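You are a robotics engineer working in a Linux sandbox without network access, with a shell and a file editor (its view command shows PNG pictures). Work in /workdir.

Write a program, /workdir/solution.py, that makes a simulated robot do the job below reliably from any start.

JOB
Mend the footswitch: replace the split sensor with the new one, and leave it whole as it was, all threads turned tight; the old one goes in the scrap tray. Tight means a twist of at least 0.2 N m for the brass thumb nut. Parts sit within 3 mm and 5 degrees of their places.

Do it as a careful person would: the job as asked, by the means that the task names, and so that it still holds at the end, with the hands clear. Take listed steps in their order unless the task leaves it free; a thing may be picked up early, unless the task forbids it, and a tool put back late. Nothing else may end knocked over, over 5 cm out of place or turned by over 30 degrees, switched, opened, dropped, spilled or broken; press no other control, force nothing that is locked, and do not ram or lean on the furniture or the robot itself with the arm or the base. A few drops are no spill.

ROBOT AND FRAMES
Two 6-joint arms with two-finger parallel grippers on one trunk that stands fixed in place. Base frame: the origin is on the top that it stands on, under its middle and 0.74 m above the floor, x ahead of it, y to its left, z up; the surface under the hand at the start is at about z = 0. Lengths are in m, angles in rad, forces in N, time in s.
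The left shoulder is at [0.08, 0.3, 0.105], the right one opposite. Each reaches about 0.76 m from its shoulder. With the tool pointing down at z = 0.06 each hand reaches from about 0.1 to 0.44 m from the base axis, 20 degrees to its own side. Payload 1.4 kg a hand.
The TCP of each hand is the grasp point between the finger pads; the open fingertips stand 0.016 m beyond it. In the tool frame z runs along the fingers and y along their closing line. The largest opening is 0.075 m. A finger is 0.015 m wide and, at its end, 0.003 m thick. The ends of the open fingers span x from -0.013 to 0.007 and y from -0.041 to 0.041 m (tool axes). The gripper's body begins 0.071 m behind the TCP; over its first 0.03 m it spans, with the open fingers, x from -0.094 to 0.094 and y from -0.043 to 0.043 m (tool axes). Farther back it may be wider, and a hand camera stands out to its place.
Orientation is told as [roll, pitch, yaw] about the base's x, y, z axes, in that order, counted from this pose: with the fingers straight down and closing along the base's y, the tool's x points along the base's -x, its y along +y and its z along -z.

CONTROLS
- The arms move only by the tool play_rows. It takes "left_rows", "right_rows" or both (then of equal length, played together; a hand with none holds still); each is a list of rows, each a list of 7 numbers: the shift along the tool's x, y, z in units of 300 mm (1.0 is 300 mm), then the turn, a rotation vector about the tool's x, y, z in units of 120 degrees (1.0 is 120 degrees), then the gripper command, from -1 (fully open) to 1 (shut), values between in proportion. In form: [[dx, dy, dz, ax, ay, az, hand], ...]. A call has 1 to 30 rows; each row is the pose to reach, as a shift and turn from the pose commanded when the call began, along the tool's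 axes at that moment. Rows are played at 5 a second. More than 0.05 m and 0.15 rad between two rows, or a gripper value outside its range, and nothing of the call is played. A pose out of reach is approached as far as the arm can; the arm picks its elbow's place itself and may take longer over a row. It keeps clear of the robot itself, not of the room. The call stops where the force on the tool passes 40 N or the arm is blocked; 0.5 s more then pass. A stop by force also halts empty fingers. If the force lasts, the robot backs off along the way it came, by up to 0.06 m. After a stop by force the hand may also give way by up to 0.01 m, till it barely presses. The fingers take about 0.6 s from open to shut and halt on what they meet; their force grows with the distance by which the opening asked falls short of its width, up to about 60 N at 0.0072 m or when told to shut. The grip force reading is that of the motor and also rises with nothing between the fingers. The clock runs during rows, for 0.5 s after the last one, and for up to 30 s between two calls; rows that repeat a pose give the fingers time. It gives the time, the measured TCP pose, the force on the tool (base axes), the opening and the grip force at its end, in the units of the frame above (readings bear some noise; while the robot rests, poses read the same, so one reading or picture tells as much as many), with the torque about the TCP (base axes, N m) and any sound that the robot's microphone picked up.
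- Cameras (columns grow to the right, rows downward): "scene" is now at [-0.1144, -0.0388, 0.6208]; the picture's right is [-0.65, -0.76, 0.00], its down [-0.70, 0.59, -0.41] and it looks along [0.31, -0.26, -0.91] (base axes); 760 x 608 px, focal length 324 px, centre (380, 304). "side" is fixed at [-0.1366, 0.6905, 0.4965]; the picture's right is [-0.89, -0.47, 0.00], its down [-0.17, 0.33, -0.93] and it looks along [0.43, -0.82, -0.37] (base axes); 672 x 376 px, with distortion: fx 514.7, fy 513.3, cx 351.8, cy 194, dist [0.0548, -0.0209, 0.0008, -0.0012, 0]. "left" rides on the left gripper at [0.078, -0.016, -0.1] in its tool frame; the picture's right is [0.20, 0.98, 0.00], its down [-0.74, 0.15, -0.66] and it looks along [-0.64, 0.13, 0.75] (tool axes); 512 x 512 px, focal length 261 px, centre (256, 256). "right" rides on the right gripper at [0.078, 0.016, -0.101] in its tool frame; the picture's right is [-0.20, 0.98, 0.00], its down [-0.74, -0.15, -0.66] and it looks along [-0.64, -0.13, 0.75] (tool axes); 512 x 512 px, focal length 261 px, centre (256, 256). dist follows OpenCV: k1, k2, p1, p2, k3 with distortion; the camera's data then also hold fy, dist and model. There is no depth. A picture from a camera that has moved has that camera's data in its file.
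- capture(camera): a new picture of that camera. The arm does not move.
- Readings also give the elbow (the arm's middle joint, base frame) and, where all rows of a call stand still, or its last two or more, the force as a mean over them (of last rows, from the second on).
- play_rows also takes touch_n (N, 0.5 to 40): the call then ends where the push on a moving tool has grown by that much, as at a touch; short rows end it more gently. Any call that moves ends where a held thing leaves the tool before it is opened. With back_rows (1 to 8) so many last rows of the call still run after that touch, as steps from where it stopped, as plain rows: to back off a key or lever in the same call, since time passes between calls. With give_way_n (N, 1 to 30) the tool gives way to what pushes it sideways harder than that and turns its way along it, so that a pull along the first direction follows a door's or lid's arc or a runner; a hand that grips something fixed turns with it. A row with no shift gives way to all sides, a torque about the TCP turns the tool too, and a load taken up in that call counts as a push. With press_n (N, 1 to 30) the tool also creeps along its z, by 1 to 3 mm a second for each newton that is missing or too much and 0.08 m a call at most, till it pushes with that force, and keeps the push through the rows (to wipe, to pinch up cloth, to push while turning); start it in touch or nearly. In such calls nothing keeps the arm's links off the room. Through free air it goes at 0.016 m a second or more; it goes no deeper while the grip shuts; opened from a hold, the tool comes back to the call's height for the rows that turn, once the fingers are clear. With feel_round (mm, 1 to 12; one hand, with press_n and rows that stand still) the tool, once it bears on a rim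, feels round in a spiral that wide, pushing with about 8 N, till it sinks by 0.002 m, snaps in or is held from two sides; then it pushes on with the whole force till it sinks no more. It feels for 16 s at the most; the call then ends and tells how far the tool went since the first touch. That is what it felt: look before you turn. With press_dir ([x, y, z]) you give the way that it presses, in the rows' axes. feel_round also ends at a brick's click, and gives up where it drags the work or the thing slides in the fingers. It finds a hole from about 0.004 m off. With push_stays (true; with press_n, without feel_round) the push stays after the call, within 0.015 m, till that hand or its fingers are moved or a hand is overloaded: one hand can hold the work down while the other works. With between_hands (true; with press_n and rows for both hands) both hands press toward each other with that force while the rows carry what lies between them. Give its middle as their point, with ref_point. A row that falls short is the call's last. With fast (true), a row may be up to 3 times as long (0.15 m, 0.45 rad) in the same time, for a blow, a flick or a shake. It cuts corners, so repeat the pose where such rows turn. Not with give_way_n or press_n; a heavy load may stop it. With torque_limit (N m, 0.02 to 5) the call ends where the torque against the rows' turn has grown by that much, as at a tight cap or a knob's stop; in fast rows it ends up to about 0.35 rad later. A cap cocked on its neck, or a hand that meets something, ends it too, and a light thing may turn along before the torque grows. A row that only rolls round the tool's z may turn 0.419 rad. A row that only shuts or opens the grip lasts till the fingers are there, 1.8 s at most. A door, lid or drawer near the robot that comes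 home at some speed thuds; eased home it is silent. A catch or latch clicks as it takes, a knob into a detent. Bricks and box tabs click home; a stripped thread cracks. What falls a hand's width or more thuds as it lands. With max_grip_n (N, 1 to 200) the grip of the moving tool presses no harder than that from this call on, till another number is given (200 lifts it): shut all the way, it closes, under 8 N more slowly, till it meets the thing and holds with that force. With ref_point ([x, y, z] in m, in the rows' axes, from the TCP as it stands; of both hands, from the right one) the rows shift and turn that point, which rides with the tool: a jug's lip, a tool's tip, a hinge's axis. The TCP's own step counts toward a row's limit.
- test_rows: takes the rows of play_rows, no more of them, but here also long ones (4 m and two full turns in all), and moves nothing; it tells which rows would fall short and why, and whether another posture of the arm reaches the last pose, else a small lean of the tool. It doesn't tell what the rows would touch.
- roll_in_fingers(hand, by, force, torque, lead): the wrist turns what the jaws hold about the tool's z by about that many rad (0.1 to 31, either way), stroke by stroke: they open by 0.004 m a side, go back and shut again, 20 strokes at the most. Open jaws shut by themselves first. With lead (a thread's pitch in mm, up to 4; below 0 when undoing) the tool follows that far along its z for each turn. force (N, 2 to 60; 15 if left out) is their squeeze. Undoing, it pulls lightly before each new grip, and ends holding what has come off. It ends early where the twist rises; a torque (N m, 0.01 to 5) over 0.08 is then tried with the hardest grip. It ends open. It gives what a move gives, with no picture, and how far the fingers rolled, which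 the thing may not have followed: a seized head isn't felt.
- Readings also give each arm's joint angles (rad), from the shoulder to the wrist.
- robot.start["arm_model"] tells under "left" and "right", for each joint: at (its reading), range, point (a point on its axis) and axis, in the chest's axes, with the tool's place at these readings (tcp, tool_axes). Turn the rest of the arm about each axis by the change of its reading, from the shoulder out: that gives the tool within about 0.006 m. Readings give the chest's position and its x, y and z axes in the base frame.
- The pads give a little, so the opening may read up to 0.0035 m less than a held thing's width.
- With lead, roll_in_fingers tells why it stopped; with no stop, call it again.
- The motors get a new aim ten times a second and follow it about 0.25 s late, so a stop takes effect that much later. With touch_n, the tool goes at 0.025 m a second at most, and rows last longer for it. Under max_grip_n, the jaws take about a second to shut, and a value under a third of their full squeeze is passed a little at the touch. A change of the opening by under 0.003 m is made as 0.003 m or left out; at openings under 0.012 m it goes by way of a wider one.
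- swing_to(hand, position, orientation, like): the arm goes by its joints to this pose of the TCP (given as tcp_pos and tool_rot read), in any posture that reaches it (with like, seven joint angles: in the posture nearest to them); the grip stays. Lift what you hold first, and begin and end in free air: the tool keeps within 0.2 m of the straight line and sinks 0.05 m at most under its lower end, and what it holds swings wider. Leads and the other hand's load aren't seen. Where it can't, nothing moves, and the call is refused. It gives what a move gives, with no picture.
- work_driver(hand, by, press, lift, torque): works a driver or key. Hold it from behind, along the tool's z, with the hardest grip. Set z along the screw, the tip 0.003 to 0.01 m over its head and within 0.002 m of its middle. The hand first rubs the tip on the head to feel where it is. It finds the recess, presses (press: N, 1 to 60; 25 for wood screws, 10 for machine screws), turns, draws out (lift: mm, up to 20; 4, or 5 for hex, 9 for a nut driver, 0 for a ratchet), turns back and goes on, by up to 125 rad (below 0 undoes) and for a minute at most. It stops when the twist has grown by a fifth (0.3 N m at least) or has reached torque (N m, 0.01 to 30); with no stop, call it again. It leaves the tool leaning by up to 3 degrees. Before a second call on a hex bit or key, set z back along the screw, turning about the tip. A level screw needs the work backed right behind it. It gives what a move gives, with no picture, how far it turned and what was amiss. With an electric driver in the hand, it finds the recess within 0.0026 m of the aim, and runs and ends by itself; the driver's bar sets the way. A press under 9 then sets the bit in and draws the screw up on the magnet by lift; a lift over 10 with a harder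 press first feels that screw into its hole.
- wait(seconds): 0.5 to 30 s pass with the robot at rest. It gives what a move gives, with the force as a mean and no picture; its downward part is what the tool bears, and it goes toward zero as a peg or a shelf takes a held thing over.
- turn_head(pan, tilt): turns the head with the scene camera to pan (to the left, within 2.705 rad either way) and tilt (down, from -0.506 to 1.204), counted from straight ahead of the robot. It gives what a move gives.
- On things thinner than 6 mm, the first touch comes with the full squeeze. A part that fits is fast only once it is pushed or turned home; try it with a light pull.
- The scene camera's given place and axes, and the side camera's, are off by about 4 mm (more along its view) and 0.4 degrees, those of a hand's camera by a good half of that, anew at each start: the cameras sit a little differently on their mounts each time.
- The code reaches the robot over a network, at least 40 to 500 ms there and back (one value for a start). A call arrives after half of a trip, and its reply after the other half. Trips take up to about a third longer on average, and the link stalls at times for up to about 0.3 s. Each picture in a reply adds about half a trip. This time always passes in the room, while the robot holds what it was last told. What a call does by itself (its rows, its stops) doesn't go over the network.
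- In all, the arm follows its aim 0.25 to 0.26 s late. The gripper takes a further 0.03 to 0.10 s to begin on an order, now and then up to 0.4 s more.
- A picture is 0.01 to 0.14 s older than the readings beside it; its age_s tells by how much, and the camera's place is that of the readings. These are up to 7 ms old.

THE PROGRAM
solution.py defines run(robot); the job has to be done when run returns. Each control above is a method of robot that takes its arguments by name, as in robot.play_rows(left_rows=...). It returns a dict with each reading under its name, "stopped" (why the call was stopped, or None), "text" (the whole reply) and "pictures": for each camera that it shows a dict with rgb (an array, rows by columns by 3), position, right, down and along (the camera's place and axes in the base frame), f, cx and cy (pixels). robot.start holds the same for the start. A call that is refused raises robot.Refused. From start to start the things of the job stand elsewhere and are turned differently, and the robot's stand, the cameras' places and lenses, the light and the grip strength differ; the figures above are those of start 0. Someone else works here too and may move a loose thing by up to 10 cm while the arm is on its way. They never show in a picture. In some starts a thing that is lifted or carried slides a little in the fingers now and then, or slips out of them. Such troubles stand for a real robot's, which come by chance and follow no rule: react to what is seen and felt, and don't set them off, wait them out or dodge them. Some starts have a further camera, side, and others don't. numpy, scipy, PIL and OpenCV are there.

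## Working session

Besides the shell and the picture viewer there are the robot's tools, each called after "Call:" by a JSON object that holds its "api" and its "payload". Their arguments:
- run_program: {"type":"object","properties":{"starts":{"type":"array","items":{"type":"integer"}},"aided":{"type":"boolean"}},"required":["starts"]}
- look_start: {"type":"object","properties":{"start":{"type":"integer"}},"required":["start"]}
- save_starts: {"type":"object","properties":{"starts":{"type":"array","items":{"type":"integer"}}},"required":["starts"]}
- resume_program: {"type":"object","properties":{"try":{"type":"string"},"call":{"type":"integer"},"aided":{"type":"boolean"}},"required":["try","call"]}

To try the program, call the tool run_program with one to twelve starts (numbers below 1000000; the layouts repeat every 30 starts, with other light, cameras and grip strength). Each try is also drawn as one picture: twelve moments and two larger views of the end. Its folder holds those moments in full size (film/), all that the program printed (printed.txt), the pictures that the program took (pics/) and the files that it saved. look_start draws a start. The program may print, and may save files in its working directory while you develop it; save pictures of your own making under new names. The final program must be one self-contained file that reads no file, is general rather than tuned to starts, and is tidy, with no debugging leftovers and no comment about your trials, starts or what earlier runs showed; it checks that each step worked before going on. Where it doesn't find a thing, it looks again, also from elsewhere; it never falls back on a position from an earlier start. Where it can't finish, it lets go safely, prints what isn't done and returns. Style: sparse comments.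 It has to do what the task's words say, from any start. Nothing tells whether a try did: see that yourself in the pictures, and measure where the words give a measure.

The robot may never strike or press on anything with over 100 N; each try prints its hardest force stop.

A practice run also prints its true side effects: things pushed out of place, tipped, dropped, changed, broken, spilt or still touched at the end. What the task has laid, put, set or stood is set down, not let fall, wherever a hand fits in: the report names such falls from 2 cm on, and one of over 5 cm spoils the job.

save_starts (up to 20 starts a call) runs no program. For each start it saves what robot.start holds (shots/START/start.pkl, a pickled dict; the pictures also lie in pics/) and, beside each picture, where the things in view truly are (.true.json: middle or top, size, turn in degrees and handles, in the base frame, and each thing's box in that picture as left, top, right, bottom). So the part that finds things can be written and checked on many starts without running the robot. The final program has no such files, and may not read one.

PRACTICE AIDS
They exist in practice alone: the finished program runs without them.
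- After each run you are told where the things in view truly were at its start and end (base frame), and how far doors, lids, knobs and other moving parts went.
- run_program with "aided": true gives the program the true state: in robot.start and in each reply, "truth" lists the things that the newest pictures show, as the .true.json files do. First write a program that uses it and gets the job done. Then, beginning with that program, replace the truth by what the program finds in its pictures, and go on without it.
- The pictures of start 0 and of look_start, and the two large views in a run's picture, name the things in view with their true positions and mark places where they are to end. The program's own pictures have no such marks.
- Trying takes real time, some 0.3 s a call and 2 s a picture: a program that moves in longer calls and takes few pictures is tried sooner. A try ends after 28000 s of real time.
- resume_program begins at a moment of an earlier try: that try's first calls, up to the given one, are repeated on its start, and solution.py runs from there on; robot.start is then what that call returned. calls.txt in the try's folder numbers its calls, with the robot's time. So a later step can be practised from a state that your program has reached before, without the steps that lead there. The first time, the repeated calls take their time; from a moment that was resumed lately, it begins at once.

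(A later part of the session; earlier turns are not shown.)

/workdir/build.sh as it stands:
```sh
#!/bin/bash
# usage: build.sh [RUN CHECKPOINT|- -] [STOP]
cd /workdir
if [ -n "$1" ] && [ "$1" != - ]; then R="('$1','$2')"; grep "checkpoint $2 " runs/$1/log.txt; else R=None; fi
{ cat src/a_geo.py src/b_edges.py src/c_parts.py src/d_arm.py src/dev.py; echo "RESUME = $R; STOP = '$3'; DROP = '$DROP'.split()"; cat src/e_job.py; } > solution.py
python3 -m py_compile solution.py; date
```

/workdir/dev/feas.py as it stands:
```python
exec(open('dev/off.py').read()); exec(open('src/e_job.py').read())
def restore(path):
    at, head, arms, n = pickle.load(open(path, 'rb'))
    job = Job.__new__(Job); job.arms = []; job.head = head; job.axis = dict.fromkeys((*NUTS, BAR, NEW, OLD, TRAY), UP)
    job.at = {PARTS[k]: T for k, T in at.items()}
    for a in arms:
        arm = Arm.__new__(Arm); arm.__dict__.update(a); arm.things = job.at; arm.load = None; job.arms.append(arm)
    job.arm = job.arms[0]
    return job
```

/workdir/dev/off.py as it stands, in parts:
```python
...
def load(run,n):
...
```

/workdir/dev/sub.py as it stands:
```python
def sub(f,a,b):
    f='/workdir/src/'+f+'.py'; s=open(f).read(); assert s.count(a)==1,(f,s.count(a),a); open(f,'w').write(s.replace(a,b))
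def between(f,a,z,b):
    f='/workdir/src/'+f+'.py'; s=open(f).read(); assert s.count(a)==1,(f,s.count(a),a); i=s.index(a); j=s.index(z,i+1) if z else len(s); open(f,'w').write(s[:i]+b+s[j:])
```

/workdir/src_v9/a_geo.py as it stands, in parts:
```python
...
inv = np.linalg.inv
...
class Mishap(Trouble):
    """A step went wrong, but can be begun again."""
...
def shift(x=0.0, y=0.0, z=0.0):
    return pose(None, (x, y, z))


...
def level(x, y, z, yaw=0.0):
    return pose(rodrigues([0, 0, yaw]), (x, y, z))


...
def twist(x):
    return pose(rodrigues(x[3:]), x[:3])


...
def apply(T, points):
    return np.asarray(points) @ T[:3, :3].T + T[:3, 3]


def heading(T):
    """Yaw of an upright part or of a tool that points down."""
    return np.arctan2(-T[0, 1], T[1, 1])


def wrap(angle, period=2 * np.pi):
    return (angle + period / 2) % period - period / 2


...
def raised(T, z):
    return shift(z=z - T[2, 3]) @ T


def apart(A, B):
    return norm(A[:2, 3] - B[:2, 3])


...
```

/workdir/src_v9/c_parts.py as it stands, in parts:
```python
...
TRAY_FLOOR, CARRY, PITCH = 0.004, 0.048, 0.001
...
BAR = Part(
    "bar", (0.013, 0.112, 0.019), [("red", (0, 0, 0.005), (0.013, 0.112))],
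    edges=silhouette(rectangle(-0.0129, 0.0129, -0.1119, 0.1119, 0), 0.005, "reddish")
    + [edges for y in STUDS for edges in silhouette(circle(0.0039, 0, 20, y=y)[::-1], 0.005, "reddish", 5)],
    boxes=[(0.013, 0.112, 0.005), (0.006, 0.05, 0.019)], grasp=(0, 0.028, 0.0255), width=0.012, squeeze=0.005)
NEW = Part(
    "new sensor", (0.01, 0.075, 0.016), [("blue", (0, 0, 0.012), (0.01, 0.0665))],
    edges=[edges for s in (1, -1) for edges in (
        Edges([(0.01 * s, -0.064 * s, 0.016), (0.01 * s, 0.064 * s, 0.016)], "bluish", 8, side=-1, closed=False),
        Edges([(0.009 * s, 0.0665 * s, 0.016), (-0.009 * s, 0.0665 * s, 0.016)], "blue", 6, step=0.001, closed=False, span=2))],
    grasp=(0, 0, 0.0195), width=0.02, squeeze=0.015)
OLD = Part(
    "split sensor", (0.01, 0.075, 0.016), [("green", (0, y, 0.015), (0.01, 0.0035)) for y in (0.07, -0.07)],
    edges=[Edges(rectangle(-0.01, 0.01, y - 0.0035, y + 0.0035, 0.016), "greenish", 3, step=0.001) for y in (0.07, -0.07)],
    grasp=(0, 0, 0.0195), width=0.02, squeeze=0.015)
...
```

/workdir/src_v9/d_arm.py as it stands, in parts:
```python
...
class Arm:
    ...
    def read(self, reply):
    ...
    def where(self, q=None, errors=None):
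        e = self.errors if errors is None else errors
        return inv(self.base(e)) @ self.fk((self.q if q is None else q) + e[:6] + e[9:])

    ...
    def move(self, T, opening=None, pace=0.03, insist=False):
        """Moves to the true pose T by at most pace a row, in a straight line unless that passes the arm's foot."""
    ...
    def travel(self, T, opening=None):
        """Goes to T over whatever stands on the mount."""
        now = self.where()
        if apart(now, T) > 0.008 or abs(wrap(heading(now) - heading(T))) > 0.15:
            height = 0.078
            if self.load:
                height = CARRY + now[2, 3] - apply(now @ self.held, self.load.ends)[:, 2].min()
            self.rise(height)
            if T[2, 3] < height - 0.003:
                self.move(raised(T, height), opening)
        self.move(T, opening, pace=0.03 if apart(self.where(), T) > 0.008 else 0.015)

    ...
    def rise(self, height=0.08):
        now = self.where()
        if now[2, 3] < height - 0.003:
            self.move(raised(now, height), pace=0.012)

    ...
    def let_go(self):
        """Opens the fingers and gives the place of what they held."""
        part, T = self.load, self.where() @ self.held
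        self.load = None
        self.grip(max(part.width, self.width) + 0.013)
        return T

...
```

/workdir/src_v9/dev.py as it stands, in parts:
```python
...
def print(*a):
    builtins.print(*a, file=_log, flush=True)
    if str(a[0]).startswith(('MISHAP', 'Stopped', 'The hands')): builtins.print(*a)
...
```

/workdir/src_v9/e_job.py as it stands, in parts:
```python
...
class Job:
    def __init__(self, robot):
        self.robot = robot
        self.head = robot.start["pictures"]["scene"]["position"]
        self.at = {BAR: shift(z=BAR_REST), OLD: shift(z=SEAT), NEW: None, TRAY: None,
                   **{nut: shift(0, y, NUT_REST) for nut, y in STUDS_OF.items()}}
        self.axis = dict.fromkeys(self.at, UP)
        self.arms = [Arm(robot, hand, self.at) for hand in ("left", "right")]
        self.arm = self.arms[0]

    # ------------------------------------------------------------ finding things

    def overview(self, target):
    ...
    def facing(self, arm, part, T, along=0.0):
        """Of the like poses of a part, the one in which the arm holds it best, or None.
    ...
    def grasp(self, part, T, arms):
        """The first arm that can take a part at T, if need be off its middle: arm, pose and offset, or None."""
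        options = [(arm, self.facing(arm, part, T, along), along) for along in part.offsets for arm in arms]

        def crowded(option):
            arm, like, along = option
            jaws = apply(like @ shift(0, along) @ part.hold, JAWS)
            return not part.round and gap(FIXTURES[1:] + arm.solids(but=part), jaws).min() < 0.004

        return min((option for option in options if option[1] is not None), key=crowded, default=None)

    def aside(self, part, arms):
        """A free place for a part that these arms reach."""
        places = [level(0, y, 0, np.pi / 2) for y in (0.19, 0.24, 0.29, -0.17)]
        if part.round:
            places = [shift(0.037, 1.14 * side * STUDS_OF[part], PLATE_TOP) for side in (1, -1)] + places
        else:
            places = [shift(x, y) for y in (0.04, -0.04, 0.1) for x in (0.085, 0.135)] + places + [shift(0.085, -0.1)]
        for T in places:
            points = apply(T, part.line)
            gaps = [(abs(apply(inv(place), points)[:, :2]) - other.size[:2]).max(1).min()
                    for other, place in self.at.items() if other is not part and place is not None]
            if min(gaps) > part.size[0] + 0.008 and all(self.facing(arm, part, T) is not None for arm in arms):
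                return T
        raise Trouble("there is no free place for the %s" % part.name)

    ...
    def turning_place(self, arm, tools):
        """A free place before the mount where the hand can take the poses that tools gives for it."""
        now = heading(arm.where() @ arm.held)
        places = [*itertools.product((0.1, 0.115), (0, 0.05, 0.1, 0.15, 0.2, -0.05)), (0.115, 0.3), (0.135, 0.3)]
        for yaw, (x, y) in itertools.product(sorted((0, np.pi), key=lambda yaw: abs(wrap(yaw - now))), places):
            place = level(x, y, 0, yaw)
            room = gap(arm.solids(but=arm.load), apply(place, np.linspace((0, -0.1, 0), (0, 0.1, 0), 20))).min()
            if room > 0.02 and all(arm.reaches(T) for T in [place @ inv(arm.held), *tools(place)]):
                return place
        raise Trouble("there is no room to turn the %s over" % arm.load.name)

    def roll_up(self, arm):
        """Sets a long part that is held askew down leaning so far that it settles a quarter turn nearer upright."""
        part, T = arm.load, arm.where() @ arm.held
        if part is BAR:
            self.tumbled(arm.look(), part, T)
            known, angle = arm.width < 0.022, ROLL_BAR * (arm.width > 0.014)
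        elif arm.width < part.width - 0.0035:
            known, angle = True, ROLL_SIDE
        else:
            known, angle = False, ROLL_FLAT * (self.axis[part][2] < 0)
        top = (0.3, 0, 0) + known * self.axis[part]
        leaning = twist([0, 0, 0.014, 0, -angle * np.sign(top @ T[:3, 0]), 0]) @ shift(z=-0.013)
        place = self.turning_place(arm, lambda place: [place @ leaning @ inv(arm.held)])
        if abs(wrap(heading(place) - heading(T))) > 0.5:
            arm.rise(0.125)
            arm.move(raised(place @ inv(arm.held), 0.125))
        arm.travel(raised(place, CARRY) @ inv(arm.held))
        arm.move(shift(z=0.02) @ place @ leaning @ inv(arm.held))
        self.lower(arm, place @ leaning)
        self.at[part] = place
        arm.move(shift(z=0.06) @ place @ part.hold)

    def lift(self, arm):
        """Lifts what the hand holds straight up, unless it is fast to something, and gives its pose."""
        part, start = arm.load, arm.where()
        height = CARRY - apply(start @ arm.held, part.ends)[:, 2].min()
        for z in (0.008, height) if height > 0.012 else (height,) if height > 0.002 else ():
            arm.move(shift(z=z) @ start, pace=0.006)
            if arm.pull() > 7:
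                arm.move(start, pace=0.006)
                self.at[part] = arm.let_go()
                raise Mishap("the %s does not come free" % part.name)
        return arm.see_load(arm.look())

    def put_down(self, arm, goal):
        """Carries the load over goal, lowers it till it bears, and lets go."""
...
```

View /workdir/runs/031_start113/film.png

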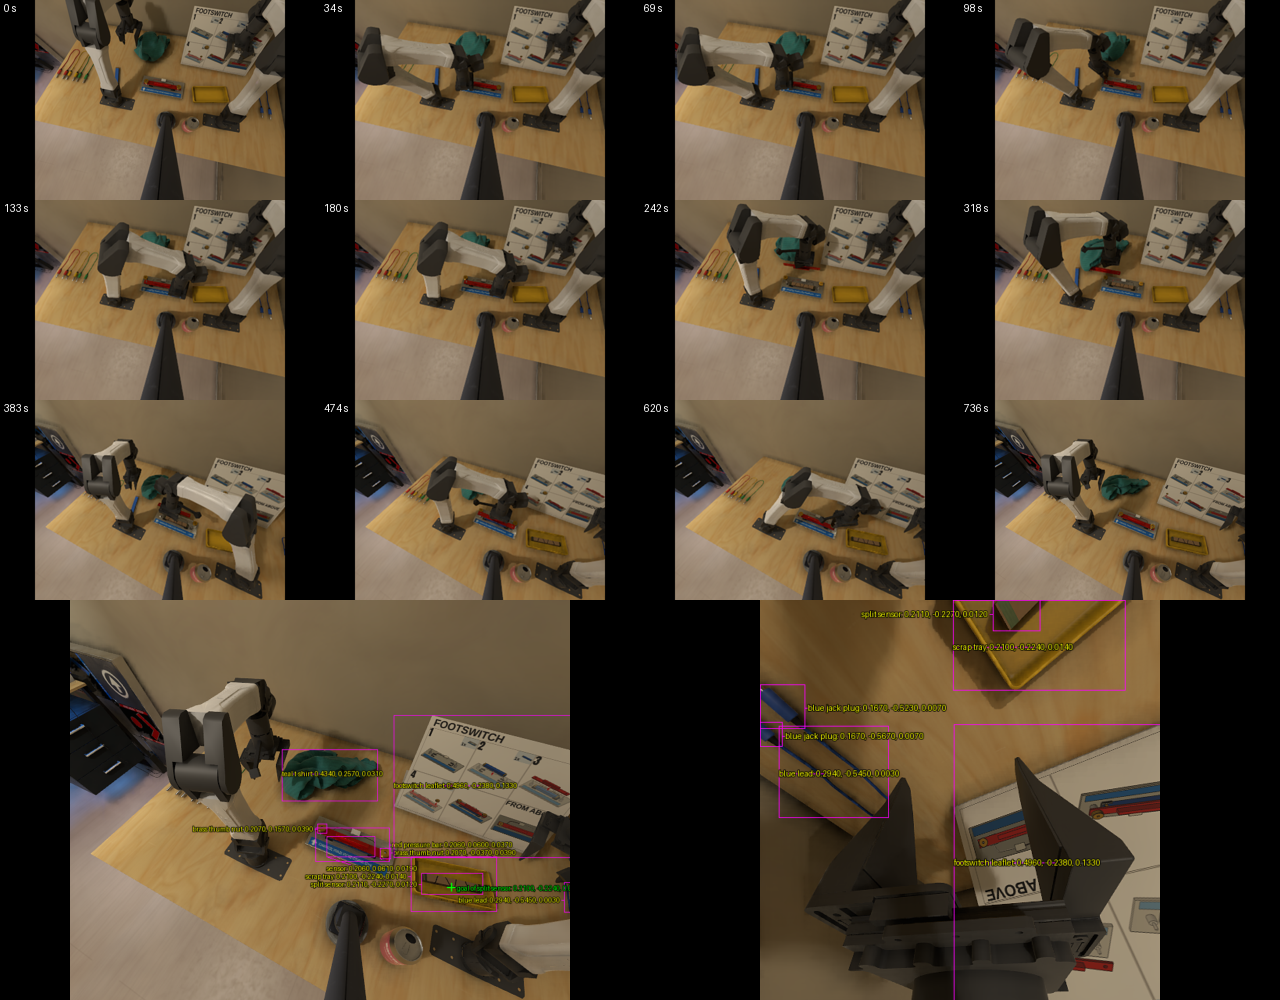

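```bash
cd /workdir; cat > /tmp/e.py <<'EOF'
exec(open('/workdir/dev/sub.py').read())
sub('d_arm', '''        """Goes to T over whatever stands on the mount."""
        now = self.where()
        if apart(now, T) > 0.008 or abs(wrap(heading(now) - heading(T))) > 0.15:
            height = 0.078
            if self.load:
                height = CARRY + now[2, 3] - apply(now @ self.held, self.load.ends)[:, 2].min()
''', '''        """Goes to T over whatever stands on the mount, and higher if a load swings out far beyond it."""
        now = self.where()
        turn = abs(wrap(heading(now) - heading(T)))
        if apart(now, T) > 0.008 or turn > 0.15:
            height = 0.078
            if self.load and turn > 1.7 and max(now[0, 3], T[0, 3]) + self.load.size[1] > 0.15:
                height = 0.125
            elif self.load:
                height = CARRY + now[2, 3] - apply(now @ self.held, self.load.ends)[:, 2].min()
''')
sub('e_job', '''        if abs(wrap(heading(place) - heading(T))) > 0.5:
            arm.rise(0.125)
            arm.move(raised(place @ inv(arm.held), 0.125))
''', '')
sub('e_job', '''        places = [*itertools.product((0.1, 0.115), (0, 0.05, 0.1, 0.15, 0.2, -0.05)), (0.115, 0.3), (0.135, 0.3)]
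        for yaw, (x, y) in itertools.product(sorted((0, np.pi), key=lambda yaw: abs(wrap(yaw - now))), places):
            place = level(x, y, 0, yaw)
''', '''        places = [(x, y, 0) for x in (0.1, 0.115) for y in (0.05, 0.1, 0.15, 0.2, 0)]
        places += [(x, y, yaw) for x, y in ((0.085, 0.28), (0.07, 0.26), (0.115, 0.3), (0.135, 0.3))
                   for yaw in (0, 0.6, 0.9, -0.3)]
        for flip, (x, y, yaw) in itertools.product(sorted((0, np.pi), key=lambda flip: abs(wrap(flip - now))), places):
            place = level(x, y, 0, yaw + flip)
''')
sub('e_job', '''            places = [shift(x, y) for y in (0.04, -0.04, 0.1) for x in (0.085, 0.135)] + places + [shift(0.085, -0.1)]
''', '''            places = [shift(0.085, y) for y in (0.04, -0.04, 0.1, 0.26)] + places
            places += [shift(0.135, 0.1), shift(0.135, 0.04), shift(0.085, -0.1)]
''')
sub('e_job', '''        self.arm = self.arms[0]

    # ---''', '''        self.arm = self.arms[0]
        self.snags = 0

    # ---''')
sub('e_job', '''        options = [(arm, self.facing(arm, part, T, along), along) for along in part.offsets for arm in arms]
''', '''        offsets = np.roll(part.offsets, -self.snags)
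        options = [(arm, self.facing(arm, part, T, along), along) for along in offsets for arm in arms]
''')
sub('e_job', '''                self.at[part] = arm.let_go()
                raise Mishap("the %s does not come free" % part.name)
''', '''                self.at[part] = arm.let_go()
                self.snags += 1
                raise Mishap("the %s does not come free" % part.name)
        self.snags = 0
''')
sub('dev', "job.head = head; job.axis", "job.head = head; job.snags = 0; job.axis")
EOF
python3 /tmp/e.py; sed -i 's/job.head = head; job.axis/job.head = head; job.snags = 0; job.axis/' dev/feas.py
cat > dev/turn2.py <<'EOF'
exec(open('dev/feas.py').read())
for run in ('037_start104','037_start129','037_start108','035_start179','037_start131'):
    job=restore('runs/%s/cp_scrap.pkl'%run); arm=job.arm
    print(run,arm.hand, job.at[BAR][:3,3], job.at[NEW][:3,3])
    for part in (NEW,OLD):
        for arms in ([arm], job.arms):
            try: T=job.aside(part,arms); print('  aside',part.name,len(arms),T[:2,3],round(heading(T),2))
            except Trouble as e: print('  aside',part.name,len(arms),e)
    arm.load=NEW; arm.held=inv(NEW.hold)
    for part in (NEW,):
      for angle in (0.85,-0.85,1.12,-1.12):
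        leaning=twist([0,0,0.014,0,-angle,0])@shift(z=-0.013)
        try:
            T=job.turning_place(arm, lambda place: [place @ leaning @ inv(arm.held)]); print('  turn',angle,T[:2,3],round(heading(T),2))
        except Trouble as e: print('  turn',angle,e)
EOF
python3 dev/turn2.py 2>&1 | tail -60
```

```text
037_start104 right [0.08 0.04 0.  ] [-0.01  0.23  0.  ]
  aside new sensor 1 [0.09 0.26] -0.0
  aside new sensor 2 [0.09 0.26] -0.0
  aside split sensor 1 [0.09 0.26] -0.0
  aside split sensor 2 [0.09 0.26] -0.0
  turn 0.85 [0.09 0.28] 0.6
  turn -0.85 [0.09 0.28] 3.14
  turn 1.12 [0.09 0.28] 0.6
  turn -1.12 [0.09 0.28] 3.14
037_start129 right [0.08 0.04 0.  ] [0.   0.23 0.  ]
  aside new sensor 1 [0.09 0.26] -0.0
  aside new sensor 2 [0.   0.24] 1.57
  aside split sensor 1 [0.09 0.26] -0.0
  aside split sensor 2 there is no free place for the split sensor
  turn 0.85 [0.09 0.28] 0.6
  turn -0.85 [0.09 0.28] 3.14
  turn 1.12 [0.09 0.28] 0.6
  turn -1.12 [0.09 0.28] 3.14
Traceback (most recent call last):
  File "/workdir/dev/turn2.py", line 4, in <module>
    print(run,arm.hand, job.at[BAR][:3,3], job.at[NEW][:3,3])
                                           ~~~~~~~~~~~^^^^^^
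TypeError: 'NoneType' object is not subscriptable
```

```bash
cd /workdir; sed -i 's/, job.at\[NEW\]\[:3,3\])/, None if job.at[NEW] is None else job.at[NEW][:3,3])/' dev/turn2.py; python3 dev/turn2.py 2>&1 | tail -27; DROP="bar sensor" ./build.sh - -
```

```text
037_start108 left [0.08 0.04 0.  ] None
  aside new sensor 1 [0.09 0.26] -0.0
  aside new sensor 2 there is no free place for the new sensor
  aside split sensor 1 [0.09 0.26] -0.0
  aside split sensor 2 there is no free place for the split sensor
  turn 0.85 [0.09 0.28] 0.6
  turn -0.85 [0.09 0.28] 3.14
  turn 1.12 [0.09 0.28] 0.9
  turn -1.12 [0.09 0.28] 2.84
035_start179 left [0.09 0.04 0.  ] None
  aside new sensor 1 [0.09 0.26] -0.0
  aside new sensor 2 there is no free place for the new sensor
  aside split sensor 1 [0.09 0.26] -0.0
  aside split sensor 2 there is no free place for the split sensor
  turn 0.85 [0.09 0.28] 0.6
  turn -0.85 [0.09 0.28] 3.14
  turn 1.12 [0.09 0.28] 0.9
  turn -1.12 [0.09 0.28] 2.84
037_start131 left [0.08 0.04 0.  ] [0.02 0.26 0.  ]
  aside new sensor 1 [0.09 0.26] -0.0
  aside new sensor 2 there is no free place for the new sensor
  aside split sensor 1 [0.   0.19] 1.57
  aside split sensor 2 there is no free place for the split sensor
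  turn 0.85 [0.09 0.28] 0.6
  turn -0.85 [0.09 0.28] 3.14
  turn 1.12 [0.09 0.28] 0.6
  turn -1.12 [0.09 0.28] 2.84
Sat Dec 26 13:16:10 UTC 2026
```

```bash
cd /workdir; cat > /tmp/e.py <<'EOF'
exec(open('/workdir/dev/sub.py').read())
sub('e_job', "places += [shift(0.135, 0.1), shift(0.135, 0.04), shift(0.085, -0.1)]", "places += [shift(0.085, -0.1)] + [shift(0.135, y) for y in (0.1, 0.04, -0.04)]")
EOF
python3 /tmp/e.py; python3 dev/turn2.py 2>&1 | grep -E "start|2 " | grep -v turn; DROP="bar sensor" ./build.sh - -
```

```text
037_start104 right [0.08 0.04 0.  ] [-0.01  0.23  0.  ]
  aside new sensor 2 [0.09 0.26] -0.0
  aside split sensor 2 [0.09 0.26] -0.0
037_start129 right [0.08 0.04 0.  ] [0.   0.23 0.  ]
  aside new sensor 2 [0.   0.24] 1.57
  aside split sensor 2 there is no free place for the split sensor
037_start108 left [0.08 0.04 0.  ] None
  aside new sensor 2 there is no free place for the new sensor
  aside split sensor 2 there is no free place for the split sensor
035_start179 left [0.09 0.04 0.  ] None
  aside new sensor 2 [ 0.14 -0.04] -0.0
  aside split sensor 2 [ 0.14 -0.04] -0.0
037_start131 left [0.08 0.04 0.  ] [0.02 0.26 0.  ]
  aside new sensor 2 [ 0.14 -0.04] -0.0
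  aside split sensor 2 [ 0.14 -0.04] -0.0
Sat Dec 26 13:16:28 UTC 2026
```

Call:
{"api": "run_program", "payload": {"starts": [104,108,160,138,113,178], "aided": true}}

```text
start 104: the program ran to its end; ended at 694 s after 450 calls; force stops 0; side effects: none; picture: runs/039_start104/film.png
truly, at the start (base frame, m): sensor middle [0.252, -0.057, 0.008], turned -97.0 degrees; red pressure bar middle [0.257, -0.29, 0.037], turned -90.0 degrees; brass thumb nut middle [0.257, -0.193, 0.039], turned -90.0 degrees; brass thumb nut middle [0.257, -0.387, 0.039], turned -90.0 degrees; split sensor middle [0.257, -0.29, 0.019], turned -90.0 degrees; scrap tray top [0.259, -0.574, 0.004], turned -91.0 degrees; yellow lead middle [0.344, 0.29, 0.003]; red lead middle [0.344, 0.36, 0.003]; green lead middle [0.344, 0.22, 0.003]; sensor mount middle [0.257, -0.29, 0.022], turned -90.0 degrees; teal t-shirt middle [0.53, -0.166, 0.046], its own corners (two of the hem, then the upper outer ends) [[0.629, -0.209, 0.002], [0.597, -0.19, 0.002], [0.627, -0.127, 0.031], [0.626, -0.14, 0.004]], the middle of its top edge [0.472, -0.145, 0.079], 13% lying open; yellow jack plug middle [0.217, 0.312, 0.007], turned -96.0 degrees; yellow jack plug middle [0.217, 0.268, 0.007], turned -114.0 degrees; red jack plug middle [0.217, 0.338, 0.007], turned -95.0 degrees; green jack plug middle [0.217, 0.242, 0.007], turned -111.0 degrees; red jack plug middle [0.217, 0.382, 0.007], turned -95.0 degrees
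truly, at the end (base frame, m): sensor middle [0.256, -0.29, 0.019], turned -90.0 degrees; red pressure bar middle [0.257, -0.289, 0.037], turned -90.0 degrees; brass thumb nut middle [0.257, -0.193, 0.039], turned -155.0 degrees; brass thumb nut middle [0.256, -0.387, 0.039], turned -143.0 degrees; split sensor middle [0.26, -0.58, 0.012], turned -90.0 degrees; scrap tray top [0.259, -0.574, 0.004], turned -91.0 degrees; yellow lead middle [0.344, 0.29, 0.003]; sensor mount middle [0.256, -0.29, 0.022], turned -90.0 degrees; red lead middle [0.344, 0.36, 0.003]; green lead middle [0.344, 0.22, 0.003]; yellow jack plug middle [0.217, 0.312, 0.007], turned -96.0 degrees; yellow jack plug middle [0.217, 0.268, 0.007], turned -114.0 degrees; red jack plug middle [0.217, 0.338, 0.007], turned -95.0 degrees; green jack plug middle [0.217, 0.242, 0.007], turned -111.0 degrees; red jack plug middle [0.217, 0.382, 0.007], turned -95.0 degrees; green jack plug middle [0.217, 0.198, 0.007], turned -101.0 degrees
MISHAP the bar slipped out
MISHAP the split sensor slipped out
MISHAP the new sensor slipped out
MISHAP the bar slipped out

start 108: the program ran to its end; ended at 390 s after 178 calls; force stops 0; side effects: none; picture: runs/039_start108/film.png
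truly, at the start (base frame, m): sensor middle [0.249, 0.412, 0.008], turned 37.0 degrees; red pressure bar middle [0.207, 0.06, 0.037], turned -90.0 degrees; brass thumb nut middle [0.207, 0.157, 0.039], turned -90.0 degrees; brass thumb nut middle [0.207, -0.037, 0.039], turned -90.0 degrees; split sensor middle [0.207, 0.06, 0.019], turned -90.0 degrees; scrap tray top [0.204, -0.195, 0.004], turned -88.0 degrees; footswitch leaflet middle [0.433, -0.245, 0.133], turned -75.0 degrees; teal t-shirt middle [0.48, 0.184, 0.046], its own corners (two of the hem, then the upper outer ends) [[0.579, 0.141, 0.002], [0.547, 0.16, 0.002], [0.577, 0.223, 0.031], [0.576, 0.21, 0.004]], the middle of its top edge [0.422, 0.205, 0.079], 13% lying open; scrap tray middle [0.204, -0.195, 0.014], turned -88.0 degrees; blue lead middle [0.294, -0.545, 0.003]; blue jack plug middle [0.167, -0.523, 0.007], turned 94.0 degrees; green lead middle [0.294, 0.57, 0.003]; sensor mount middle [0.207, 0.06, 0.022], turned -90.0 degrees; blue jack plug middle [0.167, -0.567, 0.007], turned -94.0 degrees; green jack plug middle [0.167, 0.548, 0.007], turned -101.0 degrees; empty drink can middle [0.002, -0.12, 0.058], turned -15.0 degrees
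truly, at the end (base frame, m): sensor middle [0.249, 0.412, 0.008], turned 37.0 degrees; red pressure bar middle [0.293, 0.101, 0.01], turned -90.0 degrees; brass thumb nut middle [0.243, 0.173, 0.018], turned -30.0 degrees; brass thumb nut middle [0.243, -0.049, 0.018], turned -116.0 degrees; split sensor middle [0.293, 0.322, 0.008], turned -90.0 degrees; scrap tray top [0.204, -0.195, 0.004], turned -88.0 degrees; footswitch leaflet middle [0.433, -0.245, 0.133], turned -75.0 degrees; blue jack plug middle [0.167, -0.523, 0.007], turned 94.0 degrees; blue lead middle [0.294, -0.545, 0.003]; scrap tray middle [0.204, -0.195, 0.014], turned -88.0 degrees; green lead middle [0.294, 0.57, 0.003]; green jack plug middle [0.167, 0.548, 0.007], turned -101.0 degrees; blue jack plug middle [0.167, -0.567, 0.007], turned -94.0 degrees; green jack plug middle [0.167, 0.592, 0.007], turned -111.0 degrees; teal t-shirt middle [0.48, 0.184, 0.046], its own corners (two of the hem, then the upper outer ends) [[0.579, 0.141, 0.002], [0.547, 0.16, 0.002], [0.577, 0.223, 0.031], [0.576, 0.21, 0.004]], the middle of its top edge [0.422, 0.205, 0.079], 13% lying open; yellow jack plug middle [0.167, 0.618, 0.007], turned -114.0 degrees
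MISHAP the bar slipped out
MISHAP the split sensor slipped out
MISHAP the split sensor is out of reach
Stopped: there is no free place for the split sensor. Not done: scrap the split sensor; fit the new sensor; put back the bar; put back and tighten the left nut; put back and tighten the right nut.

start 160: the program ran to its end; ended at 1207 s after 740 calls; force stops 0; side effects: none; picture: runs/039_start160/film.png
truly, at the start (base frame, m): sensor middle [0.25, 0.032, 0.008], turned -33.0 degrees; red pressure bar middle [0.257, -0.29, 0.037], turned -90.0 degrees; brass thumb nut middle [0.257, -0.193, 0.039], turned -90.0 degrees; brass thumb nut middle [0.257, -0.387, 0.039], turned -90.0 degrees; split sensor middle [0.257, -0.29, 0.019], turned -90.0 degrees; scrap tray top [0.227, -0.577, 0.004], turned -77.0 degrees; yellow lead middle [0.344, 0.29, 0.003]; red lead middle [0.344, 0.36, 0.003]; green lead middle [0.344, 0.22, 0.003]; sensor mount middle [0.257, -0.29, 0.022], turned -90.0 degrees; teal t-shirt middle [0.53, -0.166, 0.046], its own corners (two of the hem, then the upper outer ends) [[0.629, -0.209, 0.002], [0.597, -0.19, 0.002], [0.627, -0.127, 0.031], [0.626, -0.14, 0.004]], the middle of its top edge [0.472, -0.145, 0.079], 13% lying open; yellow jack plug middle [0.217, 0.312, 0.007], turned -96.0 degrees; yellow jack plug middle [0.217, 0.268, 0.007], turned -114.0 degrees; red jack plug middle [0.217, 0.338, 0.007], turned -95.0 degrees; green jack plug middle [0.217, 0.242, 0.007], turned -111.0 degrees; red jack plug middle [0.217, 0.382, 0.007], turned -95.0 degrees
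truly, at the end (base frame, m): sensor middle [0.256, -0.289, 0.019], turned 90.0 degrees; red pressure bar middle [0.256, -0.289, 0.037], turned -90.0 degrees; brass thumb nut middle [0.256, -0.193, 0.039], turned 170.0 degrees; brass thumb nut middle [0.257, -0.387, 0.039], turned -113.0 degrees; split sensor middle [0.226, -0.571, 0.012], turned -74.0 degrees; scrap tray top [0.227, -0.577, 0.004], turned -77.0 degrees; yellow lead middle [0.344, 0.29, 0.003]; sensor mount middle [0.256, -0.29, 0.022], turned -90.0 degrees; red lead middle [0.344, 0.36, 0.003]; green lead middle [0.344, 0.22, 0.003]; yellow jack plug middle [0.217, 0.312, 0.007], turned -96.0 degrees; yellow jack plug middle [0.217, 0.268, 0.007], turned -114.0 degrees; red jack plug middle [0.217, 0.338, 0.007], turned -95.0 degrees; green jack plug middle [0.217, 0.242, 0.007], turned -111.0 degrees; red jack plug middle [0.217, 0.382, 0.007], turned -95.0 degrees; green jack plug middle [0.217, 0.198, 0.007], turned -101.0 degrees
MISHAP the bar slipped out
MISHAP the bar had fallen over
MISHAP the split sensor slipped out
MISHAP the new sensor slipped out
MISHAP the new sensor had fallen over
MISHAP the fingers missed the new sensor
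MISHAP the new sensor had fallen over
MISHAP the new sensor had fallen over
MISHAP the new sensor had fallen over
MISHAP the new sensor had fallen over
MISHAP the new sensor slipped out
MISHAP the new sensor had fallen over
MISHAP the bar slipped out
MISHAP the bar had fallen over
MISHAP the right hand has lost sight of the footswitch
MISHAP the left nut slipped out
MISHAP the left nut is not seen on its stud
MISHAP the right arm was stopped
MISHAP the right arm was stopped
MISHAP the left nut had fallen over

start 138: the program ran to its end; ended at 417 s after 222 calls; force stops 0; side effects: none; picture: runs/039_start138/film.png
truly, at the start (base frame, m): sensor middle [0.249, 0.412, 0.008], turned 37.0 degrees; red pressure bar middle [0.207, 0.06, 0.037], turned -90.0 degrees; brass thumb nut middle [0.207, 0.157, 0.039], turned -90.0 degrees; brass thumb nut middle [0.207, -0.037, 0.039], turned -90.0 degrees; split sensor middle [0.207, 0.06, 0.019], turned -90.0 degrees; scrap tray top [0.204, -0.195, 0.004], turned -88.0 degrees; footswitch leaflet middle [0.433, -0.245, 0.133], turned -75.0 degrees; teal t-shirt middle [0.48, 0.184, 0.046], its own corners (two of the hem, then the upper outer ends) [[0.579, 0.141, 0.002], [0.547, 0.16, 0.002], [0.577, 0.223, 0.031], [0.576, 0.21, 0.004]], the middle of its top edge [0.422, 0.205, 0.079], 13% lying open; scrap tray middle [0.204, -0.195, 0.014], turned -88.0 degrees; blue lead middle [0.294, -0.545, 0.003]; blue jack plug middle [0.167, -0.523, 0.007], turned 94.0 degrees; green lead middle [0.294, 0.57, 0.003]; sensor mount middle [0.207, 0.06, 0.022], turned -90.0 degrees; blue jack plug middle [0.167, -0.567, 0.007], turned -94.0 degrees; empty drink can middle [0.002, -0.12, 0.058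], turned -15.0 degrees; green jack plug middle [0.167, 0.548, 0.007], turned -101.0 degrees
truly, at the end (base frame, m): sensor middle [0.249, 0.412, 0.008], turned 37.0 degrees; red pressure bar middle [0.291, 0.102, 0.01], turned -90.0 degrees; brass thumb nut middle [0.243, 0.171, 0.018], turned -28.0 degrees; brass thumb nut middle [0.244, -0.049, 0.018], turned -99.0 degrees; split sensor middle [0.291, 0.322, 0.008], turned -89.0 degrees; scrap tray top [0.204, -0.195, 0.004], turned -88.0 degrees; footswitch leaflet middle [0.433, -0.245, 0.133], turned -75.0 degrees; blue jack plug middle [0.167, -0.523, 0.007], turned 94.0 degrees; scrap tray middle [0.204, -0.195, 0.014], turned -88.0 degrees; blue lead middle [0.294, -0.545, 0.003]; green lead middle [0.294, 0.57, 0.003]; green jack plug middle [0.167, 0.548, 0.007], turned -101.0 degrees; blue jack plug middle [0.167, -0.567, 0.007], turned -94.0 degrees; green jack plug middle [0.167, 0.592, 0.007], turned -111.0 degrees; teal t-shirt middle [0.48, 0.184, 0.046], its own corners (two of the hem, then the upper outer ends) [[0.579, 0.141, 0.002], [0.547, 0.16, 0.002], [0.577, 0.223, 0.031], [0.576, 0.21, 0.004]], the middle of its top edge [0.422, 0.205, 0.079], 13% lying open; yellow jack plug middle [0.167, 0.618, 0.007], turned -114.0 degrees
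MISHAP the bar slipped out
MISHAP the bar had fallen over
MISHAP the bar had fallen over
MISHAP the split sensor slipped out
MISHAP the split sensor is out of reach
Stopped: there is no free place for the split sensor. Not done: scrap the split sensor; fit the new sensor; put back the bar; put back and tighten the left nut; put back and tighten the right nut.

start 113: the program ran to its end; ended at 972 s after 391 calls; force stops 0; side effects: none; picture: runs/039_start113/film.png
truly, at the start (base frame, m): sensor middle [0.211, 0.354, 0.008], turned 16.0 degrees; red pressure bar middle [0.207, 0.06, 0.037], turned -90.0 degrees; brass thumb nut middle [0.207, 0.157, 0.039], turned -90.0 degrees; brass thumb nut middle [0.207, -0.037, 0.039], turned -90.0 degrees; split sensor middle [0.207, 0.06, 0.019], turned -90.0 degrees; scrap tray top [0.21, -0.224, 0.004], turned -78.0 degrees; footswitch leaflet middle [0.496, -0.238, 0.133], turned -91.0 degrees; teal t-shirt middle [0.48, 0.184, 0.046], its own corners (two of the hem, then the upper outer ends) [[0.579, 0.141, 0.002], [0.547, 0.16, 0.002], [0.577, 0.223, 0.031], [0.576, 0.21, 0.004]], the middle of its top edge [0.422, 0.205, 0.079], 13% lying open; scrap tray middle [0.21, -0.224, 0.014], turned -78.0 degrees; blue lead middle [0.294, -0.545, 0.003]; green lead middle [0.294, 0.57, 0.003]; sensor mount middle [0.207, 0.06, 0.022], turned -90.0 degrees; blue jack plug middle [0.167, -0.523, 0.007], turned 94.0 degrees; green jack plug middle [0.167, 0.548, 0.007], turned -101.0 degrees; blue jack plug middle [0.167, -0.567, 0.007], turned -94.0 degrees; yellow lead middle [0.294, 0.64, 0.003]
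truly, at the end (base frame, m): sensor middle [0.211, 0.354, 0.008], turned 16.0 degrees; red pressure bar middle [0.289, 0.101, 0.01], turned -90.0 degrees; brass thumb nut middle [0.244, 0.172, 0.018], turned -24.0 degrees; brass thumb nut middle [0.249, -0.049, 0.018], turned -110.0 degrees; split sensor middle [0.229, -0.03, 0.024], turned -104.0 degrees; scrap tray top [0.21, -0.224, 0.004], turned -78.0 degrees; scrap tray middle [0.21, -0.224, 0.014], turned -78.0 degrees; blue lead middle [0.294, -0.545, 0.003]; blue jack plug middle [0.167, -0.523, 0.007], turned 94.0 degrees; green jack plug middle [0.167, 0.548, 0.007], turned -101.0 degrees; green lead middle [0.294, 0.57, 0.003]; footswitch leaflet middle [0.496, -0.238, 0.133], turned -91.0 degrees; blue jack plug middle [0.167, -0.567, 0.007], turned -94.0 degrees; green jack plug middle [0.167, 0.592, 0.007], turned -111.0 degrees; yellow jack plug middle [0.167, 0.618, 0.007], turned -114.0 degrees; teal t-shirt middle [0.48, 0.184, 0.046], its own corners (two of the hem, then the upper outer ends) [[0.579, 0.141, 0.002], [0.547, 0.16, 0.002], [0.577, 0.223, 0.031], [0.576, 0.21, 0.004]], the middle of its top edge [0.422, 0.205, 0.079], 13% lying open
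MISHAP the bar slipped out
MISHAP the bar had fallen over
MISHAP the split sensor slipped out
MISHAP the fingers missed the split sensor
MISHAP the fingers missed the split sensor
MISHAP the fingers missed the split sensor
MISHAP the fingers missed the split sensor
MISHAP the fingers missed the split sensor
MISHAP the fingers missed the split sensor
MISHAP the fingers missed the split sensor
MISHAP the fingers missed the split sensor
MISHAP the fingers missed the split sensor
MISHAP the split sensor slipped out
MISHAP the fingers missed the split sensor
Stopped: the fingers missed the split sensor. Not done: scrap the split sensor; fit the new sensor; put back the bar; put back and tighten the left nut; put back and tighten the right nut.

start 178: the program ran to its end; ended at 343 s after 211 calls; force stops 0; side effects: none; picture: runs/039_start178/film.png
truly, at the start (base frame, m): sensor middle [0.271, 0.031, 0.008], turned -35.0 degrees; red pressure bar middle [0.257, -0.29, 0.037], turned -90.0 degrees; brass thumb nut middle [0.257, -0.193, 0.039], turned -90.0 degrees; brass thumb nut middle [0.257, -0.387, 0.039], turned -90.0 degrees; split sensor middle [0.257, -0.29, 0.019], turned -90.0 degrees; scrap tray top [0.21, -0.554, 0.004], turned -93.0 degrees; yellow lead middle [0.344, 0.29, 0.003]; red lead middle [0.344, 0.36, 0.003]; green lead middle [0.344, 0.22, 0.003]; sensor mount middle [0.257, -0.29, 0.022], turned -90.0 degrees; teal t-shirt middle [0.53, -0.166, 0.046], its own corners (two of the hem, then the upper outer ends) [[0.629, -0.209, 0.002], [0.597, -0.19, 0.002], [0.627, -0.127, 0.031], [0.626, -0.14, 0.004]], the middle of its top edge [0.472, -0.145, 0.079], 13% lying open; yellow jack plug middle [0.217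, 0.312, 0.007], turned -96.0 degrees; yellow jack plug middle [0.217, 0.268, 0.007], turned -114.0 degrees; red jack plug middle [0.217, 0.338, 0.007], turned -95.0 degrees; green jack plug middle [0.217, 0.242, 0.007], turned -111.0 degrees; red jack plug middle [0.217, 0.382, 0.007], turned -95.0 degrees
truly, at the end (base frame, m): sensor middle [0.263, -0.23, 0.041], turned -78.0 degrees; red pressure bar middle [0.34, -0.249, 0.01], turned -90.0 degrees; brass thumb nut middle [0.292, -0.18, 0.018], turned -127.0 degrees; brass thumb nut middle [0.293, -0.399, 0.018], turned -116.0 degrees; split sensor middle [0.194, -0.557, 0.012], turned -87.0 degrees; sensor mount middle [0.257, -0.29, 0.022], turned -90.0 degrees; yellow lead middle [0.344, 0.29, 0.003]; red lead middle [0.344, 0.36, 0.003]; green lead middle [0.344, 0.22, 0.003]; yellow jack plug middle [0.217, 0.312, 0.007], turned -96.0 degrees; yellow jack plug middle [0.217, 0.268, 0.007], turned -114.0 degrees; red jack plug middle [0.217, 0.338, 0.007], turned -95.0 degrees; green jack plug middle [0.217, 0.242, 0.007], turned -111.0 degrees; red jack plug middle [0.217, 0.382, 0.007], turned -95.0 degrees; green jack plug middle [0.217, 0.198, 0.007], turned -101.0 degrees; teal t-shirt middle [0.53, -0.166, 0.046], its own corners (two of the hem, then the upper outer ends) [[0.629, -0.209, 0.002], [0.597, -0.19, 0.002], [0.627, -0.127, 0.031], [0.626, -0.14, 0.004]], the middle of its top edge [0.472, -0.145, 0.079], 13% lying open
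MISHAP the bar slipped out
MISHAP the split sensor slipped out
MISHAP the new sensor slipped out
MISHAP a pose is out of the right arm's reach
MISHAP a pose is out of the right arm's reach
MISHAP a pose is out of the right arm's reach
MISHAP a pose is out of the right arm's reach
MISHAP a pose is out of the right arm's reach
MISHAP a pose is out of the right arm's reach
MISHAP a pose is out of the right arm's reach
MISHAP a pose is out of the right arm's reach
MISHAP a pose is out of the right arm's reach
MISHAP a pose is out of the right arm's reach
MISHAP a pose is out of the right arm's reach
Stopped: a pose is out of the right arm's reach. Not done: fit the new sensor; put back the bar; put back and tighten the left nut; put back and tighten the right nut.
MISHAP a pose is out of the right arm's reach
MISHAP a pose is out of the right arm's reach
MISHAP a pose is out of the right arm's reach
MISHAP a pose is out of the right arm's reach
MISHAP a pose is out of the right arm's reach
MISHAP a pose is out of the right arm's reach
MISHAP a pose is out of the right arm's reach
MISHAP a pose is out of the right arm's reach
MISHAP a pose is out of the right arm's reach
MISHAP a pose is out of the right arm's reach
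MISHAP a pose is out of the right arm's reach
MISHAP a pose is out of the right arm's reach
The hands may not be clear: a pose is out of the right arm's reach.
```

```bash
cd /workdir; grep -n -E "DROP|MISHAP" runs/039_start178/log.txt | head -8; n=$(grep -n "DROP new" runs/039_start178/log.txt | cut -d: -f1); awk -v n=$n 'NR>=n' runs/039_start178/log.txt | grep -v -E "refine|sight" | cut -c1-190 | head -60
```

```text
177:DROP bar [66.6 32.5 48.8|0.3 -0.3 0.0]
179:MISHAP the bar slipped out
335:DROP split sensor [-6.2 -62.3 50.6|-0.3 -0.9 0.6]
337:MISHAP the split sensor slipped out
1112:DROP new sensor [-1.0 28.2 48.0|-0.1 0.3 5.1]
1114:MISHAP the new sensor slipped out
1847:MISHAP a pose is out of the right arm's reach
1865:MISHAP a pose is out of the right arm's reach
DROP new sensor [-1.0 28.2 48.0|-0.1 0.3 5.1]
  298s play r 11  [-1.9 -2.9 67.4|-0.2 -0.3 -90.5] aim-q [ 6. -6.  1.  5.  3. -0.] w27.8 F [0.5, 0.7, 0.6] M -0.03 G 0.2  
MISHAP the new sensor slipped out
opening, pace=0.03 if apart(self.where(), T) > 0.008 else 0.015)
    ~~~~~~~~~^^^^^^^^^^^^^^^^^^^^^^^^^^^^^^^^^^^^^^^^^^^^^^^^^^^^^^^^^^^^^^^^^^^^
  File "solution.py", line 621, in move
    self.play(path[k:k + 28], opening)
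    ~~~~~~~~~^^^^^^^^^^^^^^^^^^^^^^^^^
  File "solution.py", line 925, in _dropping
    return _play(self, path, widths, **options)
  File "solution.py", line 575, in play
    raise Mishap("the %s slipped out" % self.load.name)
<run_path>.Mishap: the new sensor slipped out

  298s play r 1  [-3.0 -2.7 66.6|-0.3 -0.3 -90.4] aim-q [ 5. -4. -3.  6.  3.  2.] w40.8 F [1.7, -0.1, 0.4] M -0.02 G 0.1  
  299s play r 1  [-3.6 -2.8 78.6|-0.2 -0.3 -90.4] aim-q [  1.  -4. -15.  11.   0.   1.] w40.8 F [0.1, 0.8, -1.7] M 0.0 G 0.1  
  300s play r 1  [-2.8 -2.6 87.3|-0.3 -0.0 -90.4] aim-q [ -5.  -1. -10.   3.  -6.  -6.] w43.8 F [-0.5, 1.2, -1.2] M -0.06 G 0.0  
  pic 48 sensor [0.262, -0.23, 0.041] yaw -78.0 tilt 17 z [0.011, 0.071]
  spot new sensor [12.4 17.5 10.2|0.0 0.0 12.0] 0.61
  spot new sensor [2.4 57.5 10.2|0.0 0.0 16.0] 0.76
  gold [2. 2.]
  302s play r 3  [0.6 58.1 86.7|-0.2 0.1 -75.1] aim-q [  8.   9. -15.  -1.   7.  10.] w43.8 F [-1.9, -0.8, -0.1] M -0.01 G 0.0  
  pic 49 sensor [0.262, -0.23, 0.041] yaw -78.0 tilt 17 z [0.011, 0.071]
  spot new sensor [6.0 56.5 10.2|0.0 0.0 12.0] 0.94
  gold [5.32 4.86]
  split [3.4 71.4 45.7|16.3 0.3 12.1] 0.65
  gold [0. 0.]
  308s play r 3  [4.0 67.4 75.2|-0.2 16.3 -78.4] aim-q [-2.  7.  7. -6. -5. -8.] w43.8 F [0.3, 0.6, 1.9] M -0.03 G 0.1  
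  pic 50 sensor [0.262, -0.23, 0.041] yaw -78.0 tilt 17 z [0.011, 0.071]
  spot new sensor [2.9 73.6 38.0|0.0 0.0 12.0] 0.74
  gold [1.86 2.  ]
  split [5.2 60.2 40.3|16.6 1.1 12.3] 0.84
  gold [5.61 5.16]
  315s play r 1  [6.0 56.3 77.7|-0.4 16.7 -78.3] aim-q [-3.  1. -3. -1. -1. -6.] w43.8 F [-0.9, 0.6, -0.3] M -0.02 G 0.0  
  316s play r 1  [5.3 57.5 70.3|0.0 16.6 -78.0] aim-q [ 3. 11.  6. -5. -0. -2.] w43.8 F [-0.5, 0.6, 0.0] M -0.01 G 0.0  
  pic 51 sensor [0.262, -0.23, 0.041] yaw -78.0 tilt 17 z [0.011, 0.071]
  spot new sensor [2.8 70.4 32.6|0.0 0.0 12.0] 0.82
  gold [2. 2.]
  split [5.0 60.7 39.3|54.8 68.4 64.7] 0.67
  gold [5.11 5.11]
  322s play r 3  [5.2 56.4 50.3|-0.2 17.2 -77.9] aim-q [ -6.   6.  10.  -8. -11.  -2.] w43.8 F [-0.1, -0.3, 0.8] M -0.02 G 0.0  
  323s play r 1  [5.6 56.3 50.0|-0.2 17.8 -78.4] aim-q [ 2.  2.  8. -6. -1. -1.] w18.9 F [-0.2, 0.6, 1.6] M -0.02 G 24.8  
  pic 52 sensor [0.261, -0.23, 0.041] yaw -78.0 tilt 17 z [0.011, 0.07]
  held [-0.2 0.3 -1.6|0.8 -0.0 -0.1] 0.9 [4.7 62.3 32.6|17.1 0.2 12.0]
  324s play r 2  [6.5 57.1 57.4|-0.2 17.8 -78.1] aim-q [ -1. -11.  -4.   5.  -2.   0.] w18.9 F [0.1, 0.0, -1.8] M -0.02 G 24.2  
  326s play r 5  [5.7 58.1 86.6|-0.3 17.9 -78.1] aim-q [-4. -9. -7.  6. -5. -2.] w18.7 F [-1.0, 0.4, -1.0] M 0.05 G 24.9  
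  pic 53 sensor [0.262, -0.23, 0.077] yaw -78.0 tilt 17 z [0.047, 0.107]
  held [-0.2 0.3 -1.6|0.8 -0.0 -0.1] 0.78 [5.7 62.3 69.3|16.9 0.2 12.0]
  327s play r 3  [7.2 57.7 125.3|-0.2 17.5 -77.8] aim-q [ -1. -10.  -1.   3.   0.   0.] w18.7 F [0.2, 0.2, -1.0] M 0.02 G 24.8  
MISHAP a pose is out of the right arm's reach
)
    ~~~~~~~~~~~~~^^^^^^^^^^^^^^^^^^^^^^^^^^^^^^^^^^^^^^^
  File "solution.py", line 1360, in put_down
    arm.travel(raised(goal, CARRY) @ inv(arm.held))
    ~~~~~~~~~~^^^^^^^^^^^^^^^^^^^^^^^^^^^^^^^^^^^^^
  File "solution.py", line 635, in travel
    self.move(raised(T, height), opening)
    ~~~~~~~~~^^^^^^^^^^^^^^^^^^^^^^^^^^^^
  File "solution.py", line 601, in move
    raise Mishap("a pose is out of the %s arm's reach" % self.hand)
```

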